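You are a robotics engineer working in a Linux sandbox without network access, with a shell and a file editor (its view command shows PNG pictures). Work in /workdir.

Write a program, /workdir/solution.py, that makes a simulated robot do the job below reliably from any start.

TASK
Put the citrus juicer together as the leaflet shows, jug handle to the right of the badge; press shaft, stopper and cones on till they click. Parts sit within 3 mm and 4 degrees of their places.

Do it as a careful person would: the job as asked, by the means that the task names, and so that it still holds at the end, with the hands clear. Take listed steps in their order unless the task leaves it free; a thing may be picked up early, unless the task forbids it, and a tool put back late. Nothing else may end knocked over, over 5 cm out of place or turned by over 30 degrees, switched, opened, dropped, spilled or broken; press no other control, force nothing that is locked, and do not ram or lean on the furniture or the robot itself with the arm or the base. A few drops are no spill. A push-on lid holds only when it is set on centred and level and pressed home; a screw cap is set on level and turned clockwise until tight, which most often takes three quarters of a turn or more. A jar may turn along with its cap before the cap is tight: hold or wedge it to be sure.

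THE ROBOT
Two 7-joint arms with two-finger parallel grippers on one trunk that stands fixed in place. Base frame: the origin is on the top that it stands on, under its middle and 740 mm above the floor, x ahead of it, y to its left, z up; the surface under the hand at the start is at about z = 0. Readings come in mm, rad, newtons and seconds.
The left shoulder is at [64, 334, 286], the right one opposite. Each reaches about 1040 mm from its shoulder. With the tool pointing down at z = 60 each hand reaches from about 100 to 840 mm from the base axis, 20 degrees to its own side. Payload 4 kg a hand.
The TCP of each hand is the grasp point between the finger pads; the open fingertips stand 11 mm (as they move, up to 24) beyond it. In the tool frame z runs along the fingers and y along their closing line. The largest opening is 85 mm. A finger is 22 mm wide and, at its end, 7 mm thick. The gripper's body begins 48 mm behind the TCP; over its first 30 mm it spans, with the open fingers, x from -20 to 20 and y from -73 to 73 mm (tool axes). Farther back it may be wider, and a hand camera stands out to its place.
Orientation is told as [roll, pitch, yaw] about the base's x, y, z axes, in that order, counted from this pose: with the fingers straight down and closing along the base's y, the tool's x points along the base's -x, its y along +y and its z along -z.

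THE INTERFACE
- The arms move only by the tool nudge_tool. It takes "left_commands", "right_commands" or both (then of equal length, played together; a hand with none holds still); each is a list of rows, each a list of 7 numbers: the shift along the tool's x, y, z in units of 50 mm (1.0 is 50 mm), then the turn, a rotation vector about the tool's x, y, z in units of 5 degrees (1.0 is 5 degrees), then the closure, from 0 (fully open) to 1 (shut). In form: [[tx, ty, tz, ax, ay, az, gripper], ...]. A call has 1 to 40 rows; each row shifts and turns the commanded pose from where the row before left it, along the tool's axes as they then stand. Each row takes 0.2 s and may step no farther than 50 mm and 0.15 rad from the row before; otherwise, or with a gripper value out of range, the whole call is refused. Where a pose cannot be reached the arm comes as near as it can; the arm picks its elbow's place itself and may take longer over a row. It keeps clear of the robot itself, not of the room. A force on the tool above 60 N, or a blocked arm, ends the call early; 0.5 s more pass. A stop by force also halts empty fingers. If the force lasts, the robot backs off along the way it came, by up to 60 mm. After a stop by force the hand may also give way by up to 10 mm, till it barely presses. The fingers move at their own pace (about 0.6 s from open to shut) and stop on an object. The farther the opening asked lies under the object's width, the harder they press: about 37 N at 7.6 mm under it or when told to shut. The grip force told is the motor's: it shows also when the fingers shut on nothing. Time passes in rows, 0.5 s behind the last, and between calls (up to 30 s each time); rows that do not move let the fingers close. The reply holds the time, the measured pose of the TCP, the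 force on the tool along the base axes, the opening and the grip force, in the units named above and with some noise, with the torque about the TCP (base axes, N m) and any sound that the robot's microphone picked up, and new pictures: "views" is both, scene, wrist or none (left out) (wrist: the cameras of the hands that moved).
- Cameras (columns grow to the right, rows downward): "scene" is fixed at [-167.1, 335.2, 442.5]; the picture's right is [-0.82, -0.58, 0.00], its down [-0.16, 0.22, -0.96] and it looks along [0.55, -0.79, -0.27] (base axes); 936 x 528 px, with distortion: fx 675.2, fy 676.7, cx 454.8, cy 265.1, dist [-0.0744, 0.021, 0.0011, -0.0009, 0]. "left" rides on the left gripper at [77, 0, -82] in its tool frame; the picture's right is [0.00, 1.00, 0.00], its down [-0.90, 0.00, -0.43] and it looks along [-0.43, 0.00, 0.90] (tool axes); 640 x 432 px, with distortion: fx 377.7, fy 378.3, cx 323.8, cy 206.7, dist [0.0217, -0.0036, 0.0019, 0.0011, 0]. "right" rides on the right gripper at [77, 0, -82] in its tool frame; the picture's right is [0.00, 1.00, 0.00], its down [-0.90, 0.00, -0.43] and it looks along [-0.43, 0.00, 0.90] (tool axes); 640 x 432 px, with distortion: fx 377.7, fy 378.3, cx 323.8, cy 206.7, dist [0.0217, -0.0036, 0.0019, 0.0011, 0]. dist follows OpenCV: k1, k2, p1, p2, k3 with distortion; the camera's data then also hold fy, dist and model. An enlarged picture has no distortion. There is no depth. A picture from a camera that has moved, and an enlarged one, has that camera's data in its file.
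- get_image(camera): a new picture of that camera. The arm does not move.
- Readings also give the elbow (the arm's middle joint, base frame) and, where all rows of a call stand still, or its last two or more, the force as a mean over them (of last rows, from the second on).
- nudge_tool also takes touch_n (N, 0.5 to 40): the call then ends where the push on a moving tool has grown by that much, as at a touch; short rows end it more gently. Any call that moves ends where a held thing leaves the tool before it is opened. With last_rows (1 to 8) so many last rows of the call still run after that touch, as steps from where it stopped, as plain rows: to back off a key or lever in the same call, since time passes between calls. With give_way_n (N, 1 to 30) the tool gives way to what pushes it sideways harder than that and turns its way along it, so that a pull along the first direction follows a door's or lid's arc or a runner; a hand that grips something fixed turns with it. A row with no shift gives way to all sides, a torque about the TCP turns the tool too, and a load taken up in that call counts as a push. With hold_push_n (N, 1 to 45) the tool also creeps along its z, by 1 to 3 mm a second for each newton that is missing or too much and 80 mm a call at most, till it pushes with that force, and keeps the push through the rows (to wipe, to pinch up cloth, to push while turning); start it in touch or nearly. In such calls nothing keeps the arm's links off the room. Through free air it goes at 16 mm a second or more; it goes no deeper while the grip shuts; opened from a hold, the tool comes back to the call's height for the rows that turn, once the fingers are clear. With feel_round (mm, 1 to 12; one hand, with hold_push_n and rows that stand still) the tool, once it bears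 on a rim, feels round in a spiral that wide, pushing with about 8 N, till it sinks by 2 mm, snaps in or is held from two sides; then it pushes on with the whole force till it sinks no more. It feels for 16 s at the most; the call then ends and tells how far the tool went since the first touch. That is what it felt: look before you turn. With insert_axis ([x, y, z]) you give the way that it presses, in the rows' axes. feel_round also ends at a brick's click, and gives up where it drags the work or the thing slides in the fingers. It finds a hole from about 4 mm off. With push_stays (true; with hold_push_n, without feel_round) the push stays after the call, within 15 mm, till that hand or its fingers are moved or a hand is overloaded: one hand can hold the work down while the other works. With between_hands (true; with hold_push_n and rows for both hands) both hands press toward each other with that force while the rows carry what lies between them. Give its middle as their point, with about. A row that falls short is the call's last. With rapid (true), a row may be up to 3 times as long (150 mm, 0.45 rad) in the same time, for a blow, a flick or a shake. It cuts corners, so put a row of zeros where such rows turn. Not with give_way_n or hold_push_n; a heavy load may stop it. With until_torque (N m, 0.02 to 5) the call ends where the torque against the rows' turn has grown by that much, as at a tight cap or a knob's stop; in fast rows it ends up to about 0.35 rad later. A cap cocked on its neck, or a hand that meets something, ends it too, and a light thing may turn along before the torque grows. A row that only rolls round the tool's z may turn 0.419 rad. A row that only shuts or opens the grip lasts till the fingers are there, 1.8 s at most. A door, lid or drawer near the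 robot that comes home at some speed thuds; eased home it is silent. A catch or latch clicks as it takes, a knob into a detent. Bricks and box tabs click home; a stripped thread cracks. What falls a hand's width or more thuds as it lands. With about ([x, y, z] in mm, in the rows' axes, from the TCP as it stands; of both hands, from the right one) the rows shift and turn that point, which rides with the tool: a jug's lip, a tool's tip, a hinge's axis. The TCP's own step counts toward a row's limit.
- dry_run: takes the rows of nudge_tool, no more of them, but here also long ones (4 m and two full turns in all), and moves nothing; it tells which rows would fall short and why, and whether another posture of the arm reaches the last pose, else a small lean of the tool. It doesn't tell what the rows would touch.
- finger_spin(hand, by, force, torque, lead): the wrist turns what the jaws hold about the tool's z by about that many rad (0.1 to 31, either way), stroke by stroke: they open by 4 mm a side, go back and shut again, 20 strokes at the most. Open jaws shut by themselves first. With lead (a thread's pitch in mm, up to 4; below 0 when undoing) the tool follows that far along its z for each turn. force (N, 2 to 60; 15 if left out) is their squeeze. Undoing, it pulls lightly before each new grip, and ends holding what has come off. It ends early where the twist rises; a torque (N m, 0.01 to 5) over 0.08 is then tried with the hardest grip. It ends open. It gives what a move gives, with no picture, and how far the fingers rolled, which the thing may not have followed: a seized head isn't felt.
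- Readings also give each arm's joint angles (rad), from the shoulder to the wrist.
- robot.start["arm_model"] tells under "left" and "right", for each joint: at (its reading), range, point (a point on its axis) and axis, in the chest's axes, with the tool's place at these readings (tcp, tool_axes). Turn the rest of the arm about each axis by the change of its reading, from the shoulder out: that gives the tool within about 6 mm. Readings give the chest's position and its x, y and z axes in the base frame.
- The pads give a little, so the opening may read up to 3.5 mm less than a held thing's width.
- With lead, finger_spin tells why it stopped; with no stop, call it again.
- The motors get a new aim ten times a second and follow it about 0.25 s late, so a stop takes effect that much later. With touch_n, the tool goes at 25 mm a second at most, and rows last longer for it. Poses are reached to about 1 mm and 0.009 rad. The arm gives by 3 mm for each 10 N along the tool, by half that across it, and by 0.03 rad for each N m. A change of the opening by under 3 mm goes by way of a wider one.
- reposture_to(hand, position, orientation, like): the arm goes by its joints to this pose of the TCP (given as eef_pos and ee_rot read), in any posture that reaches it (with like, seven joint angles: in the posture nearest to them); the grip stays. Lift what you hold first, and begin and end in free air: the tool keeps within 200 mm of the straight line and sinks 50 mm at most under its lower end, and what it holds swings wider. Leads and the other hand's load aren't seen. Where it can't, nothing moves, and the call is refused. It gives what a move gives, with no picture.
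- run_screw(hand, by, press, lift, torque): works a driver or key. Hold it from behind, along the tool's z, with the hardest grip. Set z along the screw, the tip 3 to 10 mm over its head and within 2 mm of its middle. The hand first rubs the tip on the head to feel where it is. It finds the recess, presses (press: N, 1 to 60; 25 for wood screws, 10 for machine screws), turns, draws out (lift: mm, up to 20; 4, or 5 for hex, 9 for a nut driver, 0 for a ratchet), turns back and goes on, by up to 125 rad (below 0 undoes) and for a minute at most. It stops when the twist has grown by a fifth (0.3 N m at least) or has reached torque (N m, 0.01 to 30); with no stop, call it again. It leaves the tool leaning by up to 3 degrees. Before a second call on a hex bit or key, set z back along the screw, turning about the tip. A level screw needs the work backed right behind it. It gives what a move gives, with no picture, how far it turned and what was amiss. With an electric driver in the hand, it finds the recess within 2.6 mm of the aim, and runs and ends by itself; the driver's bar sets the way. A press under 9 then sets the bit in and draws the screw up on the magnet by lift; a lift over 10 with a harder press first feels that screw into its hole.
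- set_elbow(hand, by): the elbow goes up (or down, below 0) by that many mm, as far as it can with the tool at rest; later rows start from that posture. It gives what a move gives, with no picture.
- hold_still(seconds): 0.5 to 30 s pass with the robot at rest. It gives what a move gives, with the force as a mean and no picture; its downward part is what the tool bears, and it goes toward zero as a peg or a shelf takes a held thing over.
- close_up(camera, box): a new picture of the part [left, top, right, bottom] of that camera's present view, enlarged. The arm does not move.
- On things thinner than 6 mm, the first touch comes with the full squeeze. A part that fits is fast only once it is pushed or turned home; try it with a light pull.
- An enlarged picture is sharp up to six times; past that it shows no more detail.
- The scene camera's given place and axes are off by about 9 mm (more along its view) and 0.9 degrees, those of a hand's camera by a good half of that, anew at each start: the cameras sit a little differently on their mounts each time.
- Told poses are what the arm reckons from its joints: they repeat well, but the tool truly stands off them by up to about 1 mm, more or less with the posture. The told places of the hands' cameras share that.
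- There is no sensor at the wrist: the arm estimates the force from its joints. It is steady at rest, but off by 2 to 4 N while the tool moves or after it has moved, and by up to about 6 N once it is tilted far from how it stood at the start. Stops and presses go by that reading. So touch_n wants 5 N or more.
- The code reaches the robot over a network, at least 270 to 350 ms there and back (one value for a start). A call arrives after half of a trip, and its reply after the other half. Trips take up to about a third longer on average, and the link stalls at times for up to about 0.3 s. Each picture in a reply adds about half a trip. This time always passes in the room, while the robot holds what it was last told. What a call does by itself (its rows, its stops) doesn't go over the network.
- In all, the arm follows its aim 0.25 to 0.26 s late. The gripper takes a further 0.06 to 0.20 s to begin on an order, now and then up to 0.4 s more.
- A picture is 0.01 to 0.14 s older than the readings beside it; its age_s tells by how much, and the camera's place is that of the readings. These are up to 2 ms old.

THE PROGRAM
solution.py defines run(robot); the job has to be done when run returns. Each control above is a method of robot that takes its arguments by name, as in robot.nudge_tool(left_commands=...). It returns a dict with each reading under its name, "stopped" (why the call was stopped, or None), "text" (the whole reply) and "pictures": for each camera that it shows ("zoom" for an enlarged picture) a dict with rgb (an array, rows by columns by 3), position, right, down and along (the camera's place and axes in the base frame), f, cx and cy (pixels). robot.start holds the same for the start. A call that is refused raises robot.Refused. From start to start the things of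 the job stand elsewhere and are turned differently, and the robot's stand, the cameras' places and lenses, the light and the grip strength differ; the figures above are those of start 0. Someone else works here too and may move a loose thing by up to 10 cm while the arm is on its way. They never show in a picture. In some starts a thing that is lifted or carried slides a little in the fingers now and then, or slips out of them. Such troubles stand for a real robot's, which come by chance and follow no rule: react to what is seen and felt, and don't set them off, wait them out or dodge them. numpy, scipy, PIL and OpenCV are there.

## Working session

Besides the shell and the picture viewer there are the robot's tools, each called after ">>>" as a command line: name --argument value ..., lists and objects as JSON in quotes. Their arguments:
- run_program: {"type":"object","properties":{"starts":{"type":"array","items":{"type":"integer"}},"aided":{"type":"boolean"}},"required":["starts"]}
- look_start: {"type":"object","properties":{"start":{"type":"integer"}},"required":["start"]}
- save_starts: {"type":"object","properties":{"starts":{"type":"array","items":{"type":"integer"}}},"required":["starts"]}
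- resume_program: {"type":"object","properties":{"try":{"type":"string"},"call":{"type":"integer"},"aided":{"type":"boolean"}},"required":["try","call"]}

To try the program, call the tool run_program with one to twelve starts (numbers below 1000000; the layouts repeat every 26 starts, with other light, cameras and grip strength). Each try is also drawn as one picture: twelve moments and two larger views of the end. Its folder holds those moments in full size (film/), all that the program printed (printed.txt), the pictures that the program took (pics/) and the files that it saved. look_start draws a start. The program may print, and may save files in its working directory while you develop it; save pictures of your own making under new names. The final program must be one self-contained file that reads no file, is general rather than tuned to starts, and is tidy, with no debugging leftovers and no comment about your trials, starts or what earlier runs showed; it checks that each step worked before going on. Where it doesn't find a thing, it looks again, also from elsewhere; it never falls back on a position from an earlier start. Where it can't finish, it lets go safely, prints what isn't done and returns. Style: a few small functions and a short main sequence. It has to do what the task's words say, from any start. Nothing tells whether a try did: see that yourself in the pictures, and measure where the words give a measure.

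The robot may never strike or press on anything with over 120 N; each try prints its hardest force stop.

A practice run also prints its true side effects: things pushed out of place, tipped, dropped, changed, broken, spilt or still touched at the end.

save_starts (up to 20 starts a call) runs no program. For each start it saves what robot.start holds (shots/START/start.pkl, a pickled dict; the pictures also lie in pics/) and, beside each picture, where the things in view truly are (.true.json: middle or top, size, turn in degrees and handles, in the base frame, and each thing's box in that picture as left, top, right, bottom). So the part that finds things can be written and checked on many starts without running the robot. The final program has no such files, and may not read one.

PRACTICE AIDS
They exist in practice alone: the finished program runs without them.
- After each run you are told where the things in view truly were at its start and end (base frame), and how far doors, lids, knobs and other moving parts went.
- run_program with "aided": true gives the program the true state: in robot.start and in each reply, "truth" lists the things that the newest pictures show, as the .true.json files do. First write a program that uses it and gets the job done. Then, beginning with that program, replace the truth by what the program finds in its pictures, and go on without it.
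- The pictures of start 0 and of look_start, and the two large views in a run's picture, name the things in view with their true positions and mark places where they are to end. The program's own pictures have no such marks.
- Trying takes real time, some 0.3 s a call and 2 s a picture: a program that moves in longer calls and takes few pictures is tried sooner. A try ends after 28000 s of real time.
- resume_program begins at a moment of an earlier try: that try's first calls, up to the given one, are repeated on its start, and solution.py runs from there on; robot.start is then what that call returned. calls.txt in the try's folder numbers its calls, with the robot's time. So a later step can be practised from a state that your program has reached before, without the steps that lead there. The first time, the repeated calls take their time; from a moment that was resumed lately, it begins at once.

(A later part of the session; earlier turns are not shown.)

```bash
cd /workdir; cat src/a_head.py src/b_shapes.py src/d_arm.py src/e_bench.py
```

```text
"""Puts the citrus juicer together, part by part, with the two hand cameras.

Lengths are in mm and turns in degrees, joint angles in rad; a pose is a 4 x 4 matrix in the base frame.
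"""
from contextlib import suppress
from dataclasses import dataclass, replace
from functools import cached_property
from itertools import islice, product

import cv2
import numpy as np
from numpy.linalg import inv, norm
from scipy.optimize import least_squares
from scipy.spatial.distance import cdist
from scipy.spatial.transform import Rotation


class Setback(Exception):
    """A step did not work."""


# ---------------------------------------------------------------- poses

def shift(x=0.0, y=0.0, z=0.0):
    pose = np.eye(4)
    pose[:3, 3] = x, y, z
    return pose


def turn(x=0.0, y=0.0, z=0.0):
    pose = np.eye(4)
    pose[:3, :3] = cv2.Rodrigues(np.radians([x, y, z], dtype=float))[0]
    return pose


def nudged(change):
    return shift(*change[:3]) @ turn(*change[3:])


def moved(pose, points):
    return np.asarray(points) @ pose[:3, :3].T + pose[:3, 3]


def turn_of(pose):
    return Rotation.from_matrix(pose[:3, :3]).as_rotvec(degrees=True)


def change_between(pose, other):
    """The shift and the turn, in the pose's axes, that lead to the other pose."""
    change = inv(pose) @ other
    return np.r_[change[:3, 3], turn_of(change)]


def is_near(pose, other, mm, degrees):
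    change = change_between(pose, other)
    return norm(change[:3]) < mm and norm(change[3:]) < degrees


def heading(vector):
    return np.degrees(np.arctan2(vector[1], vector[0]))


def yaw_of(pose):
    return heading(pose[:, 1]) - 90


def lean_of(pose):
    return np.degrees(np.arccos(np.clip(pose[2, 2], -1, 1)))


def is_fallen(pose):
    return lean_of(pose) > 20


def wrapped(angle, period=360):
    return (angle + period / 2) % period - period / 2


def unit(vectors):
    return vectors / np.maximum(norm(vectors, axis=-1, keepdims=True), 1e-9)


def grid(xs, ys, zs=(0,)):
    return np.stack(np.meshgrid(xs, ys, zs, indexing="ij"), -1).reshape(-1, 3).astype(float)


def span(reach, step):
    return np.arange(-reach, reach + step / 2, step)


DOWN = turn(y=180)


# ---------------------------------------------------------------- the parts

class Turned:
    """A solid of revolution of one colour. Its (radius, height) profile runs anticlockwise;
    at the `blunt` heights its corners show no edge."""
    CELL = 0.25

    def __init__(self, colour, profile, place=shift(), blunt=()):
        self.colour, self.profile, self.place, self.blunt = colour, np.array(profile, float), place, blunt
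        self.section = np.zeros((self.profile.max(0)[::-1] / self.CELL + 3).astype(int), np.uint8)
        cv2.fillPoly(self.section, [np.int32(np.round(self.profile / self.CELL + (0, 1)))], 1)
        self.section = cv2.erode(self.section, np.ones((3, 3)))
        self.hull = np.vstack([self.ring(r, z, 13) for r, z in cv2.convexHull(np.float32(profile))[:, 0] if r])

    def holds(self, points):
        x, y, z = np.moveaxis(moved(inv(self.place), points) / self.CELL, -1, 0)
        rows, columns = self.section.shape
        return self.section[np.clip(z + 1.5, 0, rows - 1).astype(int),
                            np.clip(np.hypot(x, y) + 0.5, 0, columns - 1).astype(int)] > 0

    def filling(self, count):
        """Points spread through the solid."""
        cells = np.argwhere(self.section)
        z, r = cells[np.linspace(0, len(cells) - 1, count).astype(int)].T * self.CELL
        angle = 2.4 * np.arange(count)
        return moved(self.place, np.c_[r * np.cos(angle), r * np.sin(angle), z])

    def ring(self, r, z, count):
        angle = np.linspace(0, 2 * np.pi, count)
        return moved(self.place, np.c_[r * np.cos(angle), r * np.sin(angle), np.full(count, z)])

    def lines(self, eye):
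        """Its sharp rings, and its outline as seen from the eye."""
        eye = moved(inv(self.place), eye)
        for (r, z), (r2, z2) in zip(self.profile, np.roll(self.profile, -1, 0)):
            if r and z not in self.blunt:
                yield self.ring(r, z, int(np.clip(3 * r, 24, 80)))
            facing = (r + (r2 - r) / (z2 - z) * (eye[2] - z)) / (norm(eye[:2]) + 1e-9) if z2 > z else 1
            for side in (-1, 1) if abs(facing) < 0.9 else ():
                angle = np.arctan2(eye[1], eye[0]) + side * np.arccos(facing)
                ends = np.outer([r, r2], [np.cos(angle), np.sin(angle), 0]) + np.outer([z, z2], [0, 0, 1])
                yield moved(self.place, np.linspace(*ends, 2 + int((z2 - z) / 2)))


class Shape:
    """Turned solids, and coloured patches (grids of points) that show how the part is turned."""

    def __init__(self, *solids, patches=()):
        self.solids, self.patches = solids, patches
        centred = tuple(s for s in solids if norm(s.place[:2, 2:]) < 1e-6)
        self.core = self if centred == solids and not patches else Shape(*centred)
        self.pieces = [s.hull for s in solids] + [p.reshape(-1, 3) for _, p in patches]
        self.hull = np.vstack(self.pieces)
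        self.radius, self.top = norm(self.hull[:, :2], axis=1).max(), self.hull[:, 2].max()
        self.middle = np.array([0, 0, self.top / 2])
        self.colours = [(s.colour, s.filling(40)) for s in solids] + [(c, p.reshape(-1, 3)) for c, p in patches]

    def topped(self, other, place):
        """This shape with the other one on it."""
        solids = [(s, s.place) for s in self.solids] + [(s, place @ s.place) for s in other.solids]
        return Shape(*(Turned("mixed", s.profile, at, s.blunt) for s, at in solids), patches=self.patches)

    def lying(self, tilt):
        """The pose in which it lies on the table at this tilt, with its middle over the origin."""
        pose = turn(y=tilt) @ shift(*-self.middle)
        return shift(z=-moved(pose, self.hull)[:, 2].min()) @ pose

    def drums(self, pose):
        """Drums that cover the shape. A drum is an upright cylinder (x, y, z, radius, half height, padding)."""
        if is_fallen(pose):
            return np.array([[*point, 4, 4, 0] for point in moved(pose, np.vstack([self.hull, self.colours[0][1]]))])
        outer = [p for p in self.pieces if norm(p[:, :2], axis=1).max() > self.core.radius + 1]
        pieces = [moved(pose, p) for p in [s.hull for s in self.core.solids] + outer]
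        middles = [(p.min(0) + p.max(0)) / 2 for p in pieces]
        return np.array([[*m, norm((p - m)[:, :2], axis=1).max(), np.ptp(p[:, 2]) / 2, 0] for p, m in zip(pieces, middles)])

    def hides(self, points, eye):
        rays = points[:, None] + unit(eye - points)[:, None] * np.arange(1, 140, 1.5)[:, None]
        return np.any([solid.holds(rays).any(1) for solid in self.solids], 0)

    def edges(self, eye):
        """Points on the edges that the eye sees, and the edges' directions."""
        lines = [line for solid in self.solids for line in solid.lines(eye)]
        lines += [line for _, p in self.patches for line in (p[0], p[-1], p[:, 0], p[:, -1])]
        points = np.vstack([(line[1:] + line[:-1]) / 2 for line in lines])
        ways = unit(np.vstack([np.diff(line, axis=0) for line in lines]))
        seen = ~self.hides(points, eye)
        return points[seen], ways[seen]


@dataclass(eq=False)
class Part:
    name: str
    shape: Shape
    seat: tuple = (0, 0, 0)     # where its foot belongs, in the frame of the juicer's base
    onto: "Part" = None         # the part that it has to be lined up with
    entry: float = 0            # how far above its seat it is free of the juicer
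    short: float = 2.5          # how far above its seat it is guided well enough to be let go
    width: float = 0            # between the fingers
    tips: float = 0             # height of the fingertips over its foot
    rim: float = 0              # radius of the wall by which a wide part is held
    lean: float = 48            # how far the hand may lean to take it
    clicks: bool = False
    period: float = 0           # turn after which it looks the same; 0 for a round part
    leeway: float = 180         # how far it may have turned since it was last seen
    falls: tuple = ()           # the tilts at which it may lie when it has tipped over, the usual one first


def badge():
    angle, z = np.meshgrid(np.radians(span(30, 3)), np.linspace(20.3, 48.7, 15))
    r = 69.9 - 0.115 * z
    return np.dstack([r * np.sin(angle), -r * np.cos(angle), z])


def blade(side):
    return grid(side * np.linspace(14, 45, 16), span(1.9, 1.9), [9]).reshape(16, 3, 3)


SPOUT = -77
BASE = Part("juicer base", Shape(
    Turned("grey", [(0, 0), (67, 0), (69, 4), (62, 64), (61.9, 70), (57.8, 70), (56.6, 68), (56.6, 62), (19, 62),
                    (19, 70), (15.6, 70), (14.7, 68.5), (14.7, 62), (0, 62)], blunt=(0, 64, 68, 68.5, 62)),
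    patches=[("orange", badge())]), period=360)
SHAFT = Part("drive shaft", Shape(
    Turned("grey", [(0, 0), (12.5, 0), (14, 1.5), (14, 11.4), (6, 12), (6, 101.8), (4.1, 104), (0, 104)],
           blunt=(0, 12))),
    (0, 0, 62), BASE, entry=8, width=12, tips=74, clicks=True, falls=(95, 80, 66, 110))
JUG = Part("juice jug", Shape(
    Turned("grey", [(6.8, 12), (50.5, 12), (50.5, 0), (55.5, 0), (55.5, 11), (60, 11.5), (60, 70), (57, 70),
                    (57, 15), (10.6, 15), (10.6, 60), (6.8, 60)], blunt=(11,)),
    Turned("grey", [(0, 36), (11, 36), (11, 61), (7.8, 61), (7, 43), (0, 43)], shift(SPOUT), blunt=(43,)),
    Turned("orange", [(0, 66), (6, 66), (6, 86), (0, 86)], shift(z=59) @ turn(y=90), blunt=(66, 86))),
    (0, 0, 62), SHAFT, entry=104, width=21, tips=40, lean=24, period=360)
STOPPER = Part("spout stopper", Shape(
    Turned("orange", [(0, 0), (5, 0), (6.3, 1.5), (6.3, 7), (11, 7.5), (11, 20.3), (9.6, 22), (0, 22)], blunt=(0, 7))),
    (SPOUT, 0, 116), JUG, entry=7, width=22, tips=9.5, clicks=True, falls=(90, 180, 56, 64))
SIEVE = Part("fine juice sieve", Shape(
    Turned("grey", [(11.6, 0), (55.5, 0), (55.5, 12.9), (62.8, 13), (62.8, 26.7), (60, 27), (60, 15.4), (53, 15.5),
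                    (53, 2.4), (11.6, 2.5)], blunt=(12.9, 15.4, 2.4))),
    (0, 0, 119), SHAFT, entry=47, width=3, tips=17, rim=61.4, lean=24)
STRAINER = Part("pulp strainer", Shape(
    Turned("orange", [(7.6, 0), (51.5, 0), (51.5, 6.9), (58.8, 7), (58.8, 33.8), (55.8, 33.8), (55.8, 9.9),
                      (48.8, 10), (48.8, 2.4), (7.6, 2.5)], blunt=(6.9, 9.9, 2.4))),
    (0, 0, 127), SIEVE, entry=39, width=3, tips=21.5, rim=57.3, lean=24)
WIPER = Part("pulp wiper", Shape(
    Turned("green", [(6.6, 0), (13, 0), (13, 16), (6.6, 16)]), patches=[("green", blade(-1)), ("green", blade(1))]),
    (0, 0, 130), SHAFT, entry=36, width=26, tips=3, period=180)
SMALL_CONE = Part("small reamer cone", Shape(
    Turned("yellow", [(0, 0), (26, 0), (26, 2.6), (21, 3), (21, 13), (17, 24), (10.5, 34), (3.5, 39.5), (0, 40)],
           blunt=(3, 24, 34, 39.5))),
    (0, 0, 147), SHAFT, entry=19, short=4, width=42, tips=4.5, clicks=True, falls=(115,))
LARGE_CONE = Part("large reamer cone", Shape(
    Turned("grey", [(0, 0), (29, 0), (29, 13), (26.5, 26), (20, 39), (6, 52), (0, 53)], blunt=(26, 39, 52))),
    (0, 0, 150), SMALL_CONE, entry=37, short=12, width=58, tips=2, clicks=True, falls=(119, 134, 101))
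COVER = Part("dust cover", Shape(
    Turned("grey", [(0, 0), (62.8, 0), (62.8, 8), (59.5, 9), (55, 35), (49, 44), (36, 55), (0, 55)], blunt=(9, 35, 44)),
    Turned("orange", [(0, 55), (11.7, 55), (11.7, 71.5), (10.4, 73), (0, 73)])),
    (0, 0, 155), STRAINER, entry=48, width=23, tips=57.5)
STEPS = [SHAFT, JUG, STOPPER, SIEVE, STRAINER, WIPER, SMALL_CONE, LARGE_CONE, COVER]


# ---------------------------------------------------------------- the arms

UPPER_ARM, FOREARM, HAND = 420.8, 314.4, 309.5


def balls(frame, rows):
    """Drums for balls (x, y, z, radius) that are given in the frame."""
    rows = np.array(rows, float)
    return np.c_[moved(frame, rows[:, :3]), np.zeros((len(rows), 2)), rows[:, 3]]


def hand_balls(opening):
    """Balls that cover the fingers, the camera and the wrist."""
    half, tip = opening / 2, fingertips(opening)
    side = [(x, half + 3.5, tip - back, 6) for x in (-6.5, 6.5) for back in (5, 15)]
    side += [(0, half + 6, tip - 28, 12), (0, half + 15, tip - 44, 15), (0, 37 + 0.55 * half, -43 - 0.4 * half, 13),
             (0, 53 + 0.13 * half, -64 - 0.55 * half, 13), (0, 12 + 0.5 * half, -58, 21), (55, 28, -148, 24)]
    middle = [(82, 0, -94, 24), (-35, 0, -110, 22), *((0, 0, z, 43 - z / 60) for z in range(-105, -310, -28))]
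    return np.r_[side, np.multiply(side, (1, -1, 1, 1)), middle]


class Arm:
    """One arm with its gripper and its camera."""

    def __init__(self, robot, side):
        self.robot, self.side, self.mount, self.closure = robot, side, MOUNT, 0.0
        self.shoulder = np.array([60, 330 if side == "left" else -330, 286.0])
        self.signs = np.array((-1, 1, 1, 1, 1, 1, 1) if side == "left" else (1, 1, -1, 1, -1, 1, -1))
        self.load, self.hold = None, None       # the part in the fingers, and its pose in the tool frame
        self.sighted = None
        self.snaps = self.pops = 0              # catches heard closing, and springing open
        self.note(robot.start)
        self.aim = self.home = self.pose

    def note(self, reply):
        position, angles, self.opening, joints = (
            np.array(reply[f"{self.side}_{key}"]) for key in ("eef_pos", "ee_rot", "width", "joint angles"))
        self.pose = shift(*position) @ turn(*Rotation.from_euler("xyz", angles).as_rotvec(degrees=True)) @ DOWN
        self.joints = joints * self.signs
        return self.listen(reply)

    def listen(self, reply):
        heard = " ".join(line for line in reply["text"].splitlines() if line.startswith("heard"))
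        self.snaps, self.pops = self.snaps + heard.count("snap"), self.pops + heard.count("pop")
        return reply

    def bearing(self, pose):
        return heading(pose[:3, 3] - self.shoulder)

    def distance(self, pose):
        return norm(pose[:2, 3] - self.shoulder[:2])

    def aloft(self, bearing, yaw=180, reach=320):
        """A pose high over the table, with the upper arm about upright."""
        return shift(*self.shoulder[:2]) @ turn(z=bearing) @ shift(reach, 0, 430) @ turn(z=yaw) @ DOWN

    def posture(self, pose):
        """The joint angles that reach the pose with the elbow up, or None."""
        wrist = moved(pose, (0, 0, -HAND)) - self.shoulder
        if not 255 < norm(wrist) < 724:
            return None
        elbow = np.arccos((wrist @ wrist - UPPER_ARM ** 2 - FOREARM ** 2) / (2 * UPPER_ARM * FOREARM))
        swing = np.arctan2(wrist[1], wrist[0])
        lean = np.arctan2(norm(wrist[:2]), wrist[2]) - np.arcsin(FOREARM * np.sin(elbow) / norm(wrist))
        hand = turn(y=-np.degrees(lean + elbow)) @ turn(z=-np.degrees(swing)) @ pose
        twist = wrapped(heading(hand[:, 2]), 180) if abs(hand[1, 2]) > 0.02 else 0
        hand = turn(z=-twist) @ hand
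        joints = np.r_[swing, lean, 0, elbow, np.radians(twist), np.arctan2(*hand[::2, 2]), np.arctan2(*-hand[1, :2])]
        return joints if (np.abs(joints) < (2.2, 2.1, 1, 2.5, 2, 1.98, 2.9)).all() else None

    def links(self, joints):
        """The poses of the forearm and the tool."""
        swing, lean, _, bend, twist, pitch, roll = np.degrees(joints)
        elbow = shift(*self.shoulder) @ turn(z=swing) @ turn(y=lean) @ shift(z=UPPER_ARM) @ turn(y=bend)
        return elbow, elbow @ shift(z=FOREARM) @ turn(z=twist) @ turn(y=pitch) @ turn(z=roll + 180) @ shift(z=HAND)

    def drums(self, joints, opening):
        """Drums that cover the forearm, the hand and its load."""
        elbow, tool = self.links(joints)
        forearm = balls(elbow, [(0, 0, z, 58) for z in np.linspace(0, FOREARM, 6)])
        load = [self.load.shape.drums(tool @ self.hold)] if self.load else []
        return np.vstack([forearm, balls(tool, hand_balls(opening)), *load])

    def raised(self, pose, height, least=0):
        """The pose at that height or above, drawn toward the middle of the arm's range by the least share or as needed."""
        inward = unit((self.shoulder - pose[:3, 3]) * (1, 1, 0)) * (self.distance(pose) - 330)
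        poses = (shift(*share * inward) @ shift(z=max(height - pose[2, 3], 0)) @ pose for share in np.linspace(least, 1, 21))
        return next((p for p in poses if self.posture(p) is not None), pose)

    def route(self, poses, step):
        """The postures that the arm passes as it goes by its joints from pose to pose, about `step` apart."""
        postures = [self.joints if joints is None else joints for joints in map(self.posture, poses)]
        return [joints for start, end in zip(postures, postures[1:])
                for joints in np.linspace(start, end, 2 + int(np.abs(end - start).max() / step))]

    def travel(self, pose):
        """Goes to the pose by the joints; if the robot refuses that, along the same route in short straight lines."""
        angles = Rotation.from_matrix((pose @ DOWN)[:3, :3]).as_euler("xyz")
        try:
            reply = self.robot.reposture_to(hand=self.side, position=pose[:3, 3].tolist(), orientation=angles.tolist(),
                                            like=(self.posture(pose) * self.signs).tolist())
            arrived = not self.note(reply)["stopped"]
            self.aim = pose if is_near(self.pose, pose, 3, 2) else self.pose
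        except self.robot.Refused:
            stages = [self.links(joints)[1] for joints in self.route([self.aim, pose], 0.25)[1:-1]]
            arrived = all(self.slide(stage, step=12) for stage in stages + [pose])
        if not arrived:
            raise Setback("the hand has met something or lost its load")

    def play(self, rows, **options):
        commands = [[*map(float, row / np.repeat((50, 5), 3)), self.closure] for row in rows]
        return self.note(self.robot.nudge_tool(**{f"{self.side}_commands": commands}, **options))

    def slide(self, pose, step=20, **options):
        """Goes to the pose in a straight line, `step` mm a row. Tells whether it got there."""
        start, change = self.aim, change_between(self.aim, pose)
        count = int(min(max(norm(change[:3]) / step, norm(change[3:]) / 5), 39)) + 1
        rows, reached = [], start
        for share in np.arange(1, count + 1) / count:
            row = change_between(reached, start @ nudged(share * change))
            rows.append(np.r_[row[:3].round(1), row[3:].round(2)])      # the robot rounds each row like this
            reached = reached @ nudged(rows[-1])
        arrived = not self.play(rows, **options)["stopped"] and is_near(self.pose, pose, 10, 4)
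        if not arrived:
            line = unit((pose - start)[:3, 3])
            pose = shift(*line * (line @ (self.pose - pose)[:3, 3])) @ pose
        self.aim = pose if arrived or is_near(self.pose, pose, 1.5, 1) else self.pose
        return arrived

    def lower(self, pose, force=7):
        """Goes straight down to the pose, slowly enough to stop at a light touch. Tells whether it touched."""
        stages = np.arange(0, max(self.aim[2, 3] - pose[2, 3] - 4, 1), 32)[::-1]
        return not all(self.slide(shift(z=height) @ pose, step=0.9, touch_n=force) for height in stages)

    def dab(self, stroke):
        """Goes ahead by the stroke, and back at once."""
        if self.play(np.outer((stroke, -stroke), (0, 0, 1, 0, 0, 0)))["stopped"]:
            self.aim = self.pose
            raise Setback("the fingers have met something hard")

    def grip(self, opening):
        self.closure = float(np.clip(1 - opening / 85, 0, 1))
        self.play(np.zeros((3, 6)))

    def look(self):
        return View(self.listen(self.robot.get_image(camera=self.side))["pictures"][self.side], self)

    def zoom(self, shape, pose, margin=6):
        """An enlarged picture of the shape."""
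        wide = self.robot.start["pictures"][self.side]
        local, size = moved(inv(self.pose @ self.mount) @ pose, shape.hull), np.array(wide["rgb"].shape[1::-1])
        low, high = ((local[:, :2] + m) / local[:, 2:] * wide["f"] + (wide["cx"], wide["cy"]) for m in (-margin, margin))
        box = np.r_[np.clip(low.min(0), 0, size - 40), np.clip(high.max(0), 40, size)]
        return View(self.listen(self.robot.close_up(camera=self.side, box=box.astype(int).tolist()))["pictures"]["zoom"], self)


# ---------------------------------------------------------------- the table

# The robot's fixed parts: the arms' posts, and the mast with its foot and plate.
POSTS = np.array([(60, 330, 170, 52, 170, 0), (60, -330, 170, 52, 170, 0), (0, 0, 20, 50, 20, 0), (0, 0, 65, 40, 25, 0),
                  *((x, y, 102, 15, 10, 0) for x in range(57, -100, -17) for y in (-12, 12)),
                  *((12 - z / 5, 0, z, 26, 25, 0) for z in range(130, 800, 50))], float)
KIT_REACH = 460     # the kit lies up to this far to the left of its leaflet


def gap_between(drums, others):
    sideways = cdist(drums[:, :2], others[:, :2]) - drums[:, 3:4] - others[:, 3]
    upward = np.abs(drums[:, 2:3] - others[:, 2]) - drums[:, 4:5] - others[:, 4]
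    gaps = np.where(np.minimum(sideways, upward) > 0, np.hypot(sideways, upward), np.maximum(sideways, upward))
    return (gaps - drums[:, 5:] - others[:, 5]).min()


class Bench:
    """The two arms and what they know of the table. One arm works while the other waits at its home."""

    def __init__(self, robot):
        self.arms = [Arm(robot, "left"), Arm(robot, "right")]
        self.arm = self.arms[1]
        for arm, other in self.arms, self.arms[::-1]:       # toward the other hand is away from the walls
            arm.home = arm.aloft(arm.bearing(shift(*80 * unit((other.pose - arm.pose)[:3, 3])) @ arm.pose))
        self.juicer = replace(BASE)             # grows by each part
        self.places = {}                        # of the juicer and the loose parts
        self.touched, self.fitted = set(), []
        self.lost_catches = 0                   # open, and not to be closed by pressing
        self.leaflet = self.front = self.back = self.right = None

    @property
    def calibrated(self):
        return [arm for arm in self.arms if arm.mount is not MOUNT]

    def seat(self, part):
        return self.places[self.juicer] @ shift(*part.seat)

    def note_fitted(self, part):
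        self.fitted.append(part)
        self.places.pop(part, None)
        self.juicer.shape = self.juicer.shape.topped(part.shape, shift(*part.seat))
        self.juicer.leeway = 24                 # farther round, the jug's handle would pass for the badge

    def note_table(self, views, leaflet):
        """Finds the table's edges, in the leaflet's frame. Walls stand at the back and on the right."""
        self.leaflet, xs, ys = leaflet, np.arange(-900, 500, 10), np.arange(-900, 500, 10)
        wood, seen = share_of(views, "wood", moved(self.leaflet, grid(xs, ys)))
        bare = cv2.morphologyEx(np.uint8(wood > 0.6 * seen + 0.3).reshape(len(xs), -1), cv2.MORPH_OPEN, np.ones((5, 5)))
        self.front, self.back = xs[bare.sum(1) > 8][[0, -1]]
        self.right = ys[bare.sum(0) > 8][0]

    def open_spots(self, spots):
        """Those of the spots where a part of the kit can lie."""
        x, y, _ = moved(inv(self.leaflet), spots).T
        under_leaflet = (np.abs(y) < 210) & (x > 0)
        return spots[(x > self.front) & (x < self.back) & ~under_leaflet & (cdist(spots[:, :2], POSTS[:3, :2]).min(1) > 60)]

    def things(self, ignore=()):
        sheet = grid([21], span(200, 25), np.arange(10, 270, 20))
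        sheet[:, 0] += LEAFLET_SLOPE * sheet[:, 2]
        return np.vstack([POSTS, np.c_[moved(self.leaflet, sheet), np.full((len(sheet), 3), (20, 10, 0))],
                          *(part.shape.drums(pose) for part, pose in self.places.items() if part not in ignore)])

    def obstacles(self, arm, ignore=()):
        other = self.arms[arm is self.arms[0]]
        return np.vstack([self.things(ignore), other.drums(other.posture(other.home), 85), (*other.shoulder[:2], 500, 60, 200, 0)])

    def clearance(self, drums, obstacles):
        x, y, z = moved(inv(self.leaflet), drums[:, :3]).T
        walls = (np.minimum(self.back - x, y - self.right) - drums[:, 3] - drums[:, 5]).min() - 10
        return min(walls, gap_between(drums, obstacles)) if (z + 2 > drums[:, 5]).all() else -50

    def route_clearance(self, arm, poses):
        obstacles = self.obstacles(arm, [arm.load])
        return min(self.clearance(arm.drums(joints, arm.opening), obstacles) for joints in arm.route(poses, 0.04))

    def ranked(self, options, opening, ignore=(), least=3):
        """Of the options (cost, arm, poses, ...), those whose poses are reached with room to spare, the best first."""
        obstacles, ranking = {arm: self.obstacles(arm, ignore) for arm in self.arms}, []
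        for cost, arm, poses, *rest in options:
            postures = [arm.posture(pose) for pose in poses]
            if any(joints is None for joints in postures):
                continue
            room = min(self.clearance(arm.drums(joints, opening), obstacles[arm]) for joints in postures)
            effort = np.abs(postures[0] - arm.joints).max() + 5 * abs(postures[0][4]) + 15 * (arm is not self.arm)
            if room > least:
                ranking.append((cost + effort + np.interp(room, (-15, -3, 0, 5, 15, 30), (400, 150, 60, 30, 15, 9)), arm, poses, *rest))
        return sorted(ranking, key=lambda option: option[0])

    def choose_home(self, arm):
        """Swings the arm's home outward as far as the walls allow."""
        side = np.sign(arm.shoulder[1])
        for bearing in np.arange(side * arm.bearing(arm.home), 70, 5):
            pose = arm.aloft(side * bearing)
            if self.clearance(arm.drums(arm.posture(pose), 85), POSTS) < 40:
                break
            arm.home = pose

    def go(self, arm, goal):
        """Takes the tool to the goal, over whatever stands in its way."""
        if arm is not self.arm:
            self.go(self.arm, self.arm.home)
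            self.arm = arm
        if is_near(arm.aim, goal, 1, 1):
            return
        if arm.posture(goal) is None:
            raise Setback("the hand does not reach that far")
        at_ends = min(self.route_clearance(arm, [pose, pose]) for pose in (arm.aim, goal))
        detours = [[], *([arm.aloft(arm.bearing(pose))] for pose in (goal, arm.aim))]
        for detour, room, share, height in product(detours, (25, 6), (0, 0.4, 1), range(0, 460, 30)):
            route = [arm.raised(arm.aim, height, share), *detour, arm.raised(goal, height, share), goal]
            if self.route_clearance(arm, [arm.aim] + route) > min(room, at_ends - 2):
                break
        else:
            raise Setback("there is no free way for the hand")
        for pose in route:
            if not is_near(arm.aim, pose, 1, 1):
                arm.travel(pose)

    def look_at(self, point, distance, arms=None, side=(0, 0, 0)):
        """Takes a camera to where it looks down on the point, from that side if one is given."""
        options = []
        for arm, yaw, tilt, nearer in product(arms or self.arms, range(0, 360, 20), (0, -40, -20, 20, 40, 60), (0, 0.2, 0.35)):
            yaw += arm.bearing(shift(*point))
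            sight = MOUNT[:3, 3] + distance * (1 - nearer) * np.array([-0.31, 0, 0.95])
            pose = shift(*point) @ turn(z=yaw) @ DOWN @ turn(y=tilt) @ shift(*-sight)
            cost = abs(tilt) / 3 + 40 * nearer - 90 * np.tanh(3 * unit(moved(pose, MOUNT[:3, 3]) - point) @ side)
            options.append((cost + 25 * (arm not in self.calibrated), arm, [pose]))
        for _, arm, (pose,) in self.ranked(options, 85):
            self.go(arm, pose)
            return arm.look()
        raise Setback("no camera can be taken to the spot")
```

```bash
cd /workdir; cat src/f_find.py; head -n 270 src/g_job.py
```

```text
# ---------------------------------------------------------------- finding things

TABLE = grid(np.arange(-150, 800, 6), span(1300, 6))
SIDEWAYS = (2, 2, 0, 0, 0, 0)


def sweep(arm, reach):
    """Pictures all round, from high above the hand's starting place."""
    poses = [arm.aloft(arm.bearing(arm.home), yaw, reach) for yaw in range(36, 360, 72)]
    for pose in poses[::-1] if arm.posture(poses[0])[6] * arm.joints[6] < 0 else poses:
        arm.travel(pose)
        yield arm.look()


def candidates(views, part, rests, spots):
    """Where among the spots the views may show the part in one of these poses: (score, part, pose), the best first."""
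    wood, seen = share_of(views, "wood", spots + (0, 0, 8))
    return sorted(((score, part, pose) for rest in rests
                   for pose, score in search(views, part.shape.core, rest, spots[seen - wood > 0.5])), key=lambda find: -find[0])


def is_vacant(part, pose, places):
    return all(gap_between(part.shape.core.drums(pose), other.shape.drums(place)) > -10
               for other, place in places.items() if other is not part)


def take_stock(bench, views, parts, spots):
    """Notes where among the spots the views show these parts standing. The clearest finds claim their places first."""
    finds = [find for part in parts for find in candidates(views, part, [turn(z=yaw_of(bench.places.get(part, shift())))], spots)]
    taken = {part: pose for part, pose in bench.places.items() if part not in parts}
    for score, part, pose in sorted(finds, key=lambda find: -find[0]):
        if score > 0.42 and part not in taken and is_vacant(part, pose, taken):
            turned, shown = facing(views, part, pose) if part.period else (pose, 0)
            taken[part] = bench.places[part] = turned if shown > 0.15 else pose
    return all(part in taken for part in parts)


def rests(part, tilts):
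    """The part upright, and tipped over to all sides."""
    return [shift()] + [turn(z=yaw) @ part.shape.lying(tilt) for tilt in tilts for yaw in range(0, 360, 15 if tilt < 180 else 360)]


def settle(view, part, place, shifts, others=()):
    """Fits a part that rests on the table."""
    if not is_fallen(place):
        return track(view, part.shape, place, shifts, SIDEWAYS, others)
    return track(view, part.shape, place, shifts, (2, 2, 0, 0, 2, 3), others, span(9, 1.5 if part is SHAFT else 4.5))


def examine(bench, part, guess):
    """Looks closely how the part rests near the guessed pose. Gives its pose, and how well the picture agrees."""
    middle = shift(*moved(guess, part.shape.middle))
    view = bench.look_at(middle[:3, 3], 240)
    finds = candidates([view], part, rests(part, part.falls), spots_near(bench, middle, 25))
    view = bench.arm.zoom(part.shape, guess, 25)
    return max((settle(view, part, pose, NEARBY / 3) for _, _, pose in finds[:26]), key=lambda found: found[1], default=(guess, 0))


def find_dropped(bench, views, part, spots):
    """Notes where among the spots, and how, a part lies that may have tipped over."""
    guesses = [pose for score, _, pose in candidates(views, part, rests(part, part.falls[:1]), spots)
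               if score > 0.15 and is_vacant(part, pose, bench.places)]
    for _ in range(3):
        if guesses:
            pose, agreement = examine(bench, part, guesses[0])
            if agreement > 0.48:
                bench.places[part] = pose
                return True
            guesses = [guess for guess in guesses if apart(part, guess, guesses[0]) > 30]
    return False


def spots_near(bench, pose, reach):
    return bench.open_spots(TABLE[norm(TABLE[:, :2] - pose[:2, 3], axis=1) < reach])


def kit_spots(bench, reach=KIT_REACH):
    leftward = moved(inv(bench.leaflet), TABLE)[:, 1]
    return bench.open_spots(TABLE[(leftward > bench.right) & (leftward < reach)])


def hunt(bench, part):
    """Looks for a part round its last place, then from spot after spot over the kit. Tells whether it found it."""
    last, views = bench.places.get(part), []
    rounds = [] if last is None else [(last[:3, 3] * (1, 1, 0), spots_near(bench, last, 200))]
    rounds += [(point, kit_spots(bench)) for point in moved(bench.leaflet, grid((-280, -120), (0, 280, -280)))]
    rounds += [(moved(bench.leaflet, (-200, KIT_REACH, 0)), kit_spots(bench, KIT_REACH + 110))]
    for point, spots in rounds:
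        views.append(bench.look_at(point, 460))
        if find_dropped(bench, views[-1:], part, spots) if part.falls and part in bench.touched else take_stock(bench, views, [part], spots):
            return True
    return False


def apart(part, pose, other):
    return norm(moved(pose, part.shape.middle) - moved(other, part.shape.middle))


def measure(bench, part, play=9, least=0.2, shifts=NEARBY):
    """Refines the part's place with an enlarged picture, and gives that picture."""
    place, arm = bench.places[part], bench.arm
    view, load = arm.zoom(part.shape, place, 12), [(arm.load.shape, arm.pose @ arm.hold)] if arm.load else []
    pose, agreement = settle(view, part, place, shifts, load)
    sight = unit(moved(pose, part.shape.middle) - view.eye)
    if sight[2] > -0.35:        # so flat a view does not tell the distance
        pose = shift(*sight * (sight @ (place - pose)[:3, 3])) @ pose
    if agreement < least or apart(part, place, pose) > play:
        raise Setback(f"the {part.name} is not where it was")
    bench.places[part] = pose
    return view


def calibration_poses(bench, arm, part):
    """Poses from which the camera sees the part from all sides, near and far."""
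    top = shift(*bench.places[part][:2, 3], part.shape.top) @ turn(z=arm.bearing(bench.places[part]))
    poses = [top @ turn(z=yaw) @ DOWN @ shift(x, y, -z) for yaw, x, y, z in (
        (40, 0, 0, 50), (80, 0, 70, 170), (140, 0, -25, 50), (180, -60, -50, 170), (220, 0, 25, 50), (280, 0, -70, 170), (320, 0, 0, 50))]
    return [pose for pose in poses if bench.ranked([(0, arm, [pose])], 120)]


def calibration_choices(bench, arm):
    choices = {part: calibration_poses(bench, arm, part) for part, place in bench.places.items()
               if not is_fallen(place) and place[2, 3] < 3}
    return {part: poses for part, poses in choices.items() if len(poses) > 3}


def calibrate(bench, arm):
    """Works out how the camera sits on the hand."""
    if not (choices := calibration_choices(bench, arm)):
        raise Setback("the camera has nothing to be checked on")
    part = max(choices, key=lambda part: len(choices[part]) + part.shape.core.radius / 30 - (part is COVER))
    shape, place, views = part.shape.core, shift(*bench.places[part][:2, 3]), []
    for pose in choices[part]:
        bench.go(arm, pose)
        views.append(arm.zoom(shape, place, 15))
    for shifts in grid(span(27, 1.5), span(27, 1.5), span(18, 3)), IN_PLACE:
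        place = fit_mount(arm, shape, [(view, track(view, shape, place, shifts, (3, 3, 5, 0.5, 0.5, 0))[0]) for view in views])
    if min(match_edges(view, shape, place, 0.8)[3] for view in views) < 0.55:
        arm.mount = MOUNT
        take_stock(bench, [bench.look_at(place[:3, 3], 460)], [part], spots_near(bench, place, 150))
        raise Setback("the camera's pictures do not agree")


def find_badge(bench):
    """Measures how the juicer is turned, from the side of its badge; the more looks fail, the poorer a view will do."""
    juicer, corners = bench.juicer, badge()[0, [0, -1]]
    for look, angle in enumerate((0, 0, 0, 70, 0, -70, 0, 180, 0, 0)):
        place = bench.places[juicer] @ turn(z=angle)
        view = bench.look_at(moved(place, (0, -50, 35)), 200 + juicer.shape.top, side=-place[:3, 1])
        turned, shown = facing([view], juicer, bench.places[juicer])
        squareness = (unit(moved(inv(turned), view.eye) - corners) * unit(corners * (1, 1, 0.4))).sum(1)
        if shown > 0.15:
            bench.places[juicer] = turned
        if shown > 0.3 and squareness.mean() > 0.2 or look > 1 and shown > 0.15 and squareness.max() > 0.3 - 0.03 * look:
            view = bench.arm.zoom(juicer.shape, turned, 20)
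            found, agreement = settle(view, juicer, turned, 2 * NEARBY)
            if agreement > 0.3:
                bench.places[juicer] = shift(*turned[:3, 3]) @ turn(z=yaw_of(swivel(view, BASE.shape, found)))
                return
    raise Setback("the badge is nowhere to be seen")


def find_juicer(bench):
    hunt(bench, bench.juicer)
    find_badge(bench)
    bench.look_at(moved(bench.places[bench.juicer], (0, 0, bench.juicer.shape.top)), 200, bench.calibrated)
    measure(bench, bench.juicer, play=13)


def survey(bench):
    """Finds the juicer's base, the leaflet, the walls and the parts."""
    views = []
    for reach in (320, 430):
        views += [view for arm in bench.arms for view in sweep(arm, reach)]
        if take_stock(bench, views, [bench.juicer], TABLE):
            leaflet, score = find_leaflet(views, bench.places[bench.juicer])
            if score > 0.76:
                break
    else:
        raise Setback("the juicer's base or its leaflet is nowhere to be seen")
    bench.note_table(views, leaflet)
    take_stock(bench, views, STEPS, kit_spots(bench))
    for arm in bench.arms:
        bench.choose_home(arm)
    bench.arm, first = sorted(bench.arms, key=lambda arm: sum(
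        (10 if part is bench.juicer else 1) for part, place in bench.places.items() if 230 < arm.distance(place) < 690))
    persist(bench, calibrate, first)
    for part, place in list(bench.places.items()):
        take_stock(bench, views, [part], spots_near(bench, place, 25))
    persist(bench, find_juicer)
    for part in STEPS:
        if part not in bench.places:
            persist(bench, hunt, part)


# ---------------------------------------------------------------- handling the parts

HOVER = 18              # how far over the juicer a part is lined up
FINGER_CORNER = 17      # how high the middle of a leaning finger's end has to stay over the table
SAG = 0.6               # how far the foot of a part that is held by its rim swings toward the fingers
ATTEMPTS = 6


def grasps(part, place, arm, tilts):
    """Ways to take the part, as (tilt, pose of the tool in the part's frame)."""
    outward = arm.bearing(place) - heading(place[:, 0])
    for tilt, yaw in product(tilts, outward + np.arange(0, 360, 10)):
        if part is not WIPER or abs(wrapped(yaw, 180)) < 39:
            height = part.tips + 11 * np.abs(turn(y=tilt)[2, :3]).sum()
            yield tilt, turn(z=yaw) @ shift(0, part.rim, height) @ DOWN @ turn(y=tilt) @ shift(z=11 - fingertips(part.width))


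def is_from_above(grasp):
    return lean_of(grasp) > 110


def rest_for(part, grasp):
    """The pose in which the part can be put down with this grasp: upright, or else on its side."""
    return shift() if is_from_above(grasp) else part.shape.lying(part.falls[0]) @ turn(z=-heading(grasp[:, 2]))


def righting_grasps(part, place):
    """Ways to take a part that has tipped over, as (cost, pose of the tool in the part's frame).
    At best the hand leans halfway toward the side that is to come up."""
    inverted, top = lean_of(place) > 150, part.shape.top
    waists = [top - FINGER_CORNER] if inverted else (42, 66, 90) if part is SHAFT else [max(FINGER_CORNER, 0.4 * top)]
    for waist, spin, lean, yaw in product(waists, range(0, 360, 30) if inverted else [heading(-place[2])], range(36, 130, 6), (0, 180)):
        lift = max(FINGER_CORNER - moved(part.shape.lying(90) if inverted else place, (0, 0, waist))[2], 0)
        grasp = (turn(z=spin) @ shift(-lift, 0, waist) @ turn(y=-lean - 90 * inverted) @ turn(z=yaw) @ DOWN
                 @ shift(z=11 - fingertips(part.width)))
        hand = balls(rest_for(part, grasp) @ grasp, hand_balls(part.width + 12))
        if (hand[:, 2] > hand[:, 5]).all():
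            yield min(abs(lean - 48), 30), grasp


def approach(part, tool):
    """The poses from which the hand looks at the part, hovers over it and grips it."""
    depth = part.shape.top - part.tips
    return [tool @ shift(z=-depth - back) for back in (130, 15, -depth)]


def fingers_clear(shape, tool, width):
    """Whether the fingers keep off the shape while they hold something this wide and let it go."""
    across = width / 2 + np.arange(0, 15, 1.5)
    points = grid(span(13, 2), np.r_[-across, across], np.arange(1.5, -50, -3))
    points[points[:, 2] < -33, 0] *= 1.6
    return not any(solid.holds(moved(tool @ shift(z=fingertips(width)), points)).any() for solid in shape.solids)


def seat_for(bench, part, arm, hold):
    """The pose on the juicer, in its frame, to which the arm best brings the part when it holds it like this; or None."""
    juicer = bench.places[bench.juicer]
    seats = [shift(*part.seat) @ turn(z=yaw) for yaw in np.arange(0, 360, part.period or 15)]
    options = [(0, arm, [shift(z=rise) @ juicer @ seat @ inv(hold) for rise in (part.entry + HOVER, 0)], seat) for seat in seats]
    return next((seat for *_, seat in bench.ranked(options, 85, [bench.juicer, part])
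                 if fingers_clear(bench.juicer.shape, seat @ inv(hold), part.width)), None)


def free_places(bench, part, arms):
    """Open places on the table that one of these arms reaches with ease, the nearest first."""
    places = [shift(*spot) for spot in moved(bench.leaflet, grid(np.arange(bench.front + 120, 0, 30), span(360, 30)))]
    things, footprint = bench.things([part]), np.array([[0, 0, 30, part.shape.radius, 30, 0]])
    places = [place for place in places if any(290 < arm.distance(place) < 640 for arm in arms)
              and gap_between(footprint + np.r_[place[:3, 3], 0, 0, 0], things) > 35]
    return sorted(places, key=lambda place: norm((place - bench.places.get(part, bench.arm.pose))[:2, 3]))


def set_down_poses(bench, part, arm, hold, arms):
    """Where the arm can put the part, held like this, on the table for one of these arms: upright if the hold allows."""
    grasp, rest = inv(hold), rest_for(part, inv(hold))
    for place in free_places(bench, part, arms):
        poses = [place @ turn(z=arm.bearing(place) + yaw - heading((rest @ grasp)[:, 1])) @ rest for yaw in range(0, 360, 30)]
        options = [(0, arm, approach(part, pose @ grasp)[1:] + [shift(z=40) @ pose @ grasp], pose) for pose in poses]
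        yield from (pose for *_, pose in bench.ranked(options, part.width + 12, [part]))


def is_hidden(part, place, grasp):
    """Whether the robot's posts would come between the camera and the part on the way to this grasp."""
    rays = np.linspace([moved(place, part.shape.middle)], [moved(pose, MOUNT[:3, 3]) for pose in approach(part, place @ grasp)], 16)
    return gap_between(np.pad(np.vstack(rays), ((0, 0), (0, 3))), POSTS) < 8


def pickups(bench, part, place, arms, tilts, least=-4):
    """The (arm, grasp) by which the part can well be taken from the place, the best first."""
    options = [(1.5 * abs(tilt) + 50 * is_hidden(part, place, grasp), arm, approach(part, place @ grasp), grasp) for arm in arms
               for tilt, grasp in (righting_grasps(part, place) if is_fallen(place) else grasps(part, place, arm, tilts))]
    ways = bench.ranked(options, part.width + 12, [part], least)
    return [(arm, grasp) for cost, arm, _, grasp in ways if cost < ways[0][0] + 60]


def direct_way(bench, part, ways):
    """The first (arm, grasp) that takes the part straight onto the juicer, or None."""
    return next(((arm, grasp) for arm, grasp in ways if seat_for(bench, part, arm, inv(grasp)) is not None), None)


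def plan(bench, part):
    """The arm and the grasp for the part; and a place on the table, if it has to be taken anew from there."""
    place, tilts = bench.places[part], span(part.lean, 12)
    arms = [arm for arm in bench.arms if arm in bench.calibrated or calibration_choices(bench, arm)]
    ways = pickups(bench, part, place, arms, tilts) or pickups(bench, part, place, arms, tilts, least=-14)
    if not is_fallen(place) and (way := direct_way(bench, part, ways)):
        return *way, None
    fitters = [arm for arm in arms
               if any(seat_for(bench, part, arm, inv(grasp)) is not None for _, grasp in grasps(part, shift(), arm, [0]))]
    for arm, grasp in sorted(ways, key=lambda way: not is_from_above(way[1])):
        for stopover in islice(set_down_poses(bench, part, arm, inv(grasp), fitters), 0, 600, 19):
            onward = pickups(bench, part, stopover, arms, [0])
            if any(is_from_above(way[1]) for way in onward) if is_fallen(stopover) else direct_way(bench, part, onward):
                return arm, grasp, stopover
    raise Setback(f"the {part.name} is out of reach")


def height_of(part, pose):
    return moved(pose, part.shape.hull)[:, 2].min()


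def is_held(arm, part):
    return arm.closure == 1 and max(part.width - 5, 1) < arm.opening < part.width + 3


def pick(bench, part, arm, grasp):
    bench.go(arm, approach(part, bench.places[part] @ grasp)[0])
    bench.touched.add(part)
    view = measure(bench, part, play=13, least=0.35)
    if part.period:
        bench.places[part] = swivel(view, part.shape, bench.places[part])
    arm.grip(part.width + 12)
    arm.slide(approach(part, bench.places[part] @ grasp)[1], step=5, touch_n=10)
    measure(bench, part, play=3.5, least=0.1)
    if not arm.slide(bench.places[part] @ grasp, step=3, touch_n=8):
        raise Setback(f"the fingers do not get round the {part.name}")
    arm.grip(0)
    if not is_held(arm, part):
        raise Setback(f"the fingers missed the {part.name}")
    view = measure(bench, part, least=0, shifts=moved(turn(z=yaw_of(arm.pose)), grid(span(1.5, 0.75), span(7.5, 0.75))))
    arm.load, arm.hold = part, shift(y=SAG * bool(part.rim)) @ inv(view.tool) @ bench.places[part]
    arm.sighted = sight_load(arm, view)
    lift(bench, arm)


def lift(bench, arm):
    """Lifts the load straight up; or, where something hangs over a leaning hand, back the way the hand came."""
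    def room(pose):
        halfway = arm.aim @ nudged(change_between(arm.aim, pose) / 2)
        return min(bench.route_clearance(arm, [halfway, pose, arm.raised(pose, 300)]), 12)

    poses = [arm.raised(arm.aim, arm.aim[2, 3] + 40)] + [arm.aim @ shift(z=-back) for back in (70, 140)]
    arm.slide(max((pose for pose in poses if arm.posture(pose) is not None), key=room, default=poses[0]), step=10)


def sight_load(arm, view, slide=0):
    """The pose of the held part in the tool frame, as far as one picture tells it. It may have slid down this far."""
    shape, pose, shifts = arm.load.shape.core, view.tool @ arm.hold, grid([0], [0], np.arange(-slide, 0.1, 0.5))
    pose = shift(*shifts[(edge_match(view, shape, pose, shifts) + 0.01 * shifts[:, 2]).argmax()]) @ pose
    return inv(view.tool) @ fit(view, shape, pose, view.tool @ shift(z=15), (2, 1, 2, 3, 3, 3))[0]


def check_hold(arm):
    """Allows for how the part has sunk in the fingers. Tells whether it is still upright and in line."""
    part = arm.load
    if not is_held(arm, part):
        raise Setback(f"the {part.name} has slipped out")
    change = change_between(arm.sighted, sight_load(arm, arm.zoom(part.shape, arm.pose @ arm.hold, 14), 14))
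    slide = shift(z=change[2] * (change[2] < -1.5))
    arm.hold, arm.sighted = arm.hold @ slide, arm.sighted @ slide
    return norm(change[:2]) < 1.5 and norm(change[3:5]) * min(part.shape.core.radius, 60) < 160


def release(bench, arm):
    part = arm.load
    arm.grip(part.width + 12)
    arm.load = None
    if part not in bench.fitted:
        bench.places[part] = arm.pose @ arm.hold
    arm.slide(approach(part, arm.aim)[1], step=10)
    arm.grip(85)


def set_down(bench, arm, place):
    tool = place @ inv(arm.hold)
    bench.go(arm, shift(z=25) @ tool)
    check_hold(arm)
    arm.lower(shift(z=-8) @ tool)
    part = arm.load
    release(bench, arm)
    bench.places[part] = place


def sight_seat(bench, part, arm, grasp):
    """Measures the part's seat with the empty hand, from the very pose in which the hand will bring the part."""
    seat = seat_for(bench, part, arm, inv(grasp))
    bench.go(arm, shift(z=part.entry + HOVER) @ bench.places[bench.juicer] @ seat @ grasp)
    measure(bench, bench.juicer, play=4)
    juicer = bench.places[bench.juicer]
    view, below = arm.zoom(part.shape.core, juicer @ seat, 20), juicer @ shift(*part.onto.seat)
    found = swivel(view, JUG.shape, below) if part is STOPPER else below
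    found = fit(view, part.onto.shape, found, below, SIDEWAYS, [(bench.juicer.shape, juicer)] * (part is not STOPPER))[0]
    return found @ inv(below) @ juicer @ seat


def feel_in(arm, place):
    """Lowers the held part to the place; where it catches on a rim, tries a little to each side. Tells whether it got in."""
    for radius, angle in [(0, 0), *product([0.9], range(0, 360, 60)), *product([1.8], range(30, 360, 60))]:
        tool = shift(*moved(turn(z=angle), (radius, 0, 0))) @ place @ inv(arm.hold)
        arm.slide(shift(z=arm.aim[2, 3] - tool[2, 3]) @ tool)
        arm.lower(tool)
        in_line = check_hold(arm)
        if is_near(arm.pose @ arm.hold, shift(z=-2) @ place, 4, 1.5):
            return True
        if not in_line:
            break
        arm.slide(shift(z=4) @ arm.aim)
    return False


def insert(bench, arm, seat):
    """Lowers the held part onto its seat. One that clicks is let go just short of it, so that it centres itself."""
    part = arm.load
    bench.go(arm, shift(z=part.entry + HOVER) @ seat @ inv(arm.hold))
    if not check_hold(arm):
        raise Setback(f"the {part.name} has slid askew in the fingers")
    if part.clicks:
        measure(bench, bench.juicer, play=4)
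    arm.slide(shift(z=part.entry + 5) @ seat @ inv(arm.hold), step=1, touch_n=7)
    if not feel_in(arm, shift(z=part.short) @ seat) or not (part.clicks or arm.lower(shift(z=-9) @ arm.aim)):
        raise Setback(f"the {part.name} does not go home")
    release(bench, arm)


def press(bench, part):
    """Dabs on top of the part with the shut fingers, a little deeper each time, till it clicks.
    Fingers that bear on it for longer or harder than that drag the shaft out of its catch."""
    top = shift(*part.seat) @ shift(z=part.shape.top + fingertips(0))
    tools = [bench.places[bench.juicer] @ tool for tool in (top @ turn(z=yaw) @ DOWN for yaw in range(0, 360, 15))
             if fingers_clear(bench.juicer.shape, shift(z=3) @ tool, 0)]
    options = [(0, arm, [shift(z=15) @ tool, tool]) for arm in bench.calibrated for tool in tools]
    for _, arm, (above, on) in bench.ranked(options, 0, [bench.juicer])[:1]:
        arm.grip(0)
        bench.go(arm, above)
        measure(bench, bench.juicer, play=4)
        snaps = arm.snaps
        arm.slide(shift(z=5) @ on, step=3)
        for stroke in np.arange(3, 9, 0.2):
            if arm.snaps == snaps:
                arm.dab(stroke)
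        arm.slide(above, step=5)
        arm.grip(85)


def open_catches(bench):
    return sum(part.clicks for part in bench.fitted) - sum(arm.snaps - arm.pops for arm in bench.arms)


def press_home(bench):
    """Presses until a click has been heard for each catch, also for one that has sprung open again."""
    for part in 2 * [bench.fitted[-1], SHAFT, STOPPER]:
        if part.clicks and part in bench.fitted and open_catches(bench) > bench.lost_catches:
            press(bench, part)
    if SMALL_CONE in bench.fitted:
        bench.lost_catches = open_catches(bench)
    elif open_catches(bench) > 0:
        raise Setback("a catch does not click")


def inspect(bench, part):
```

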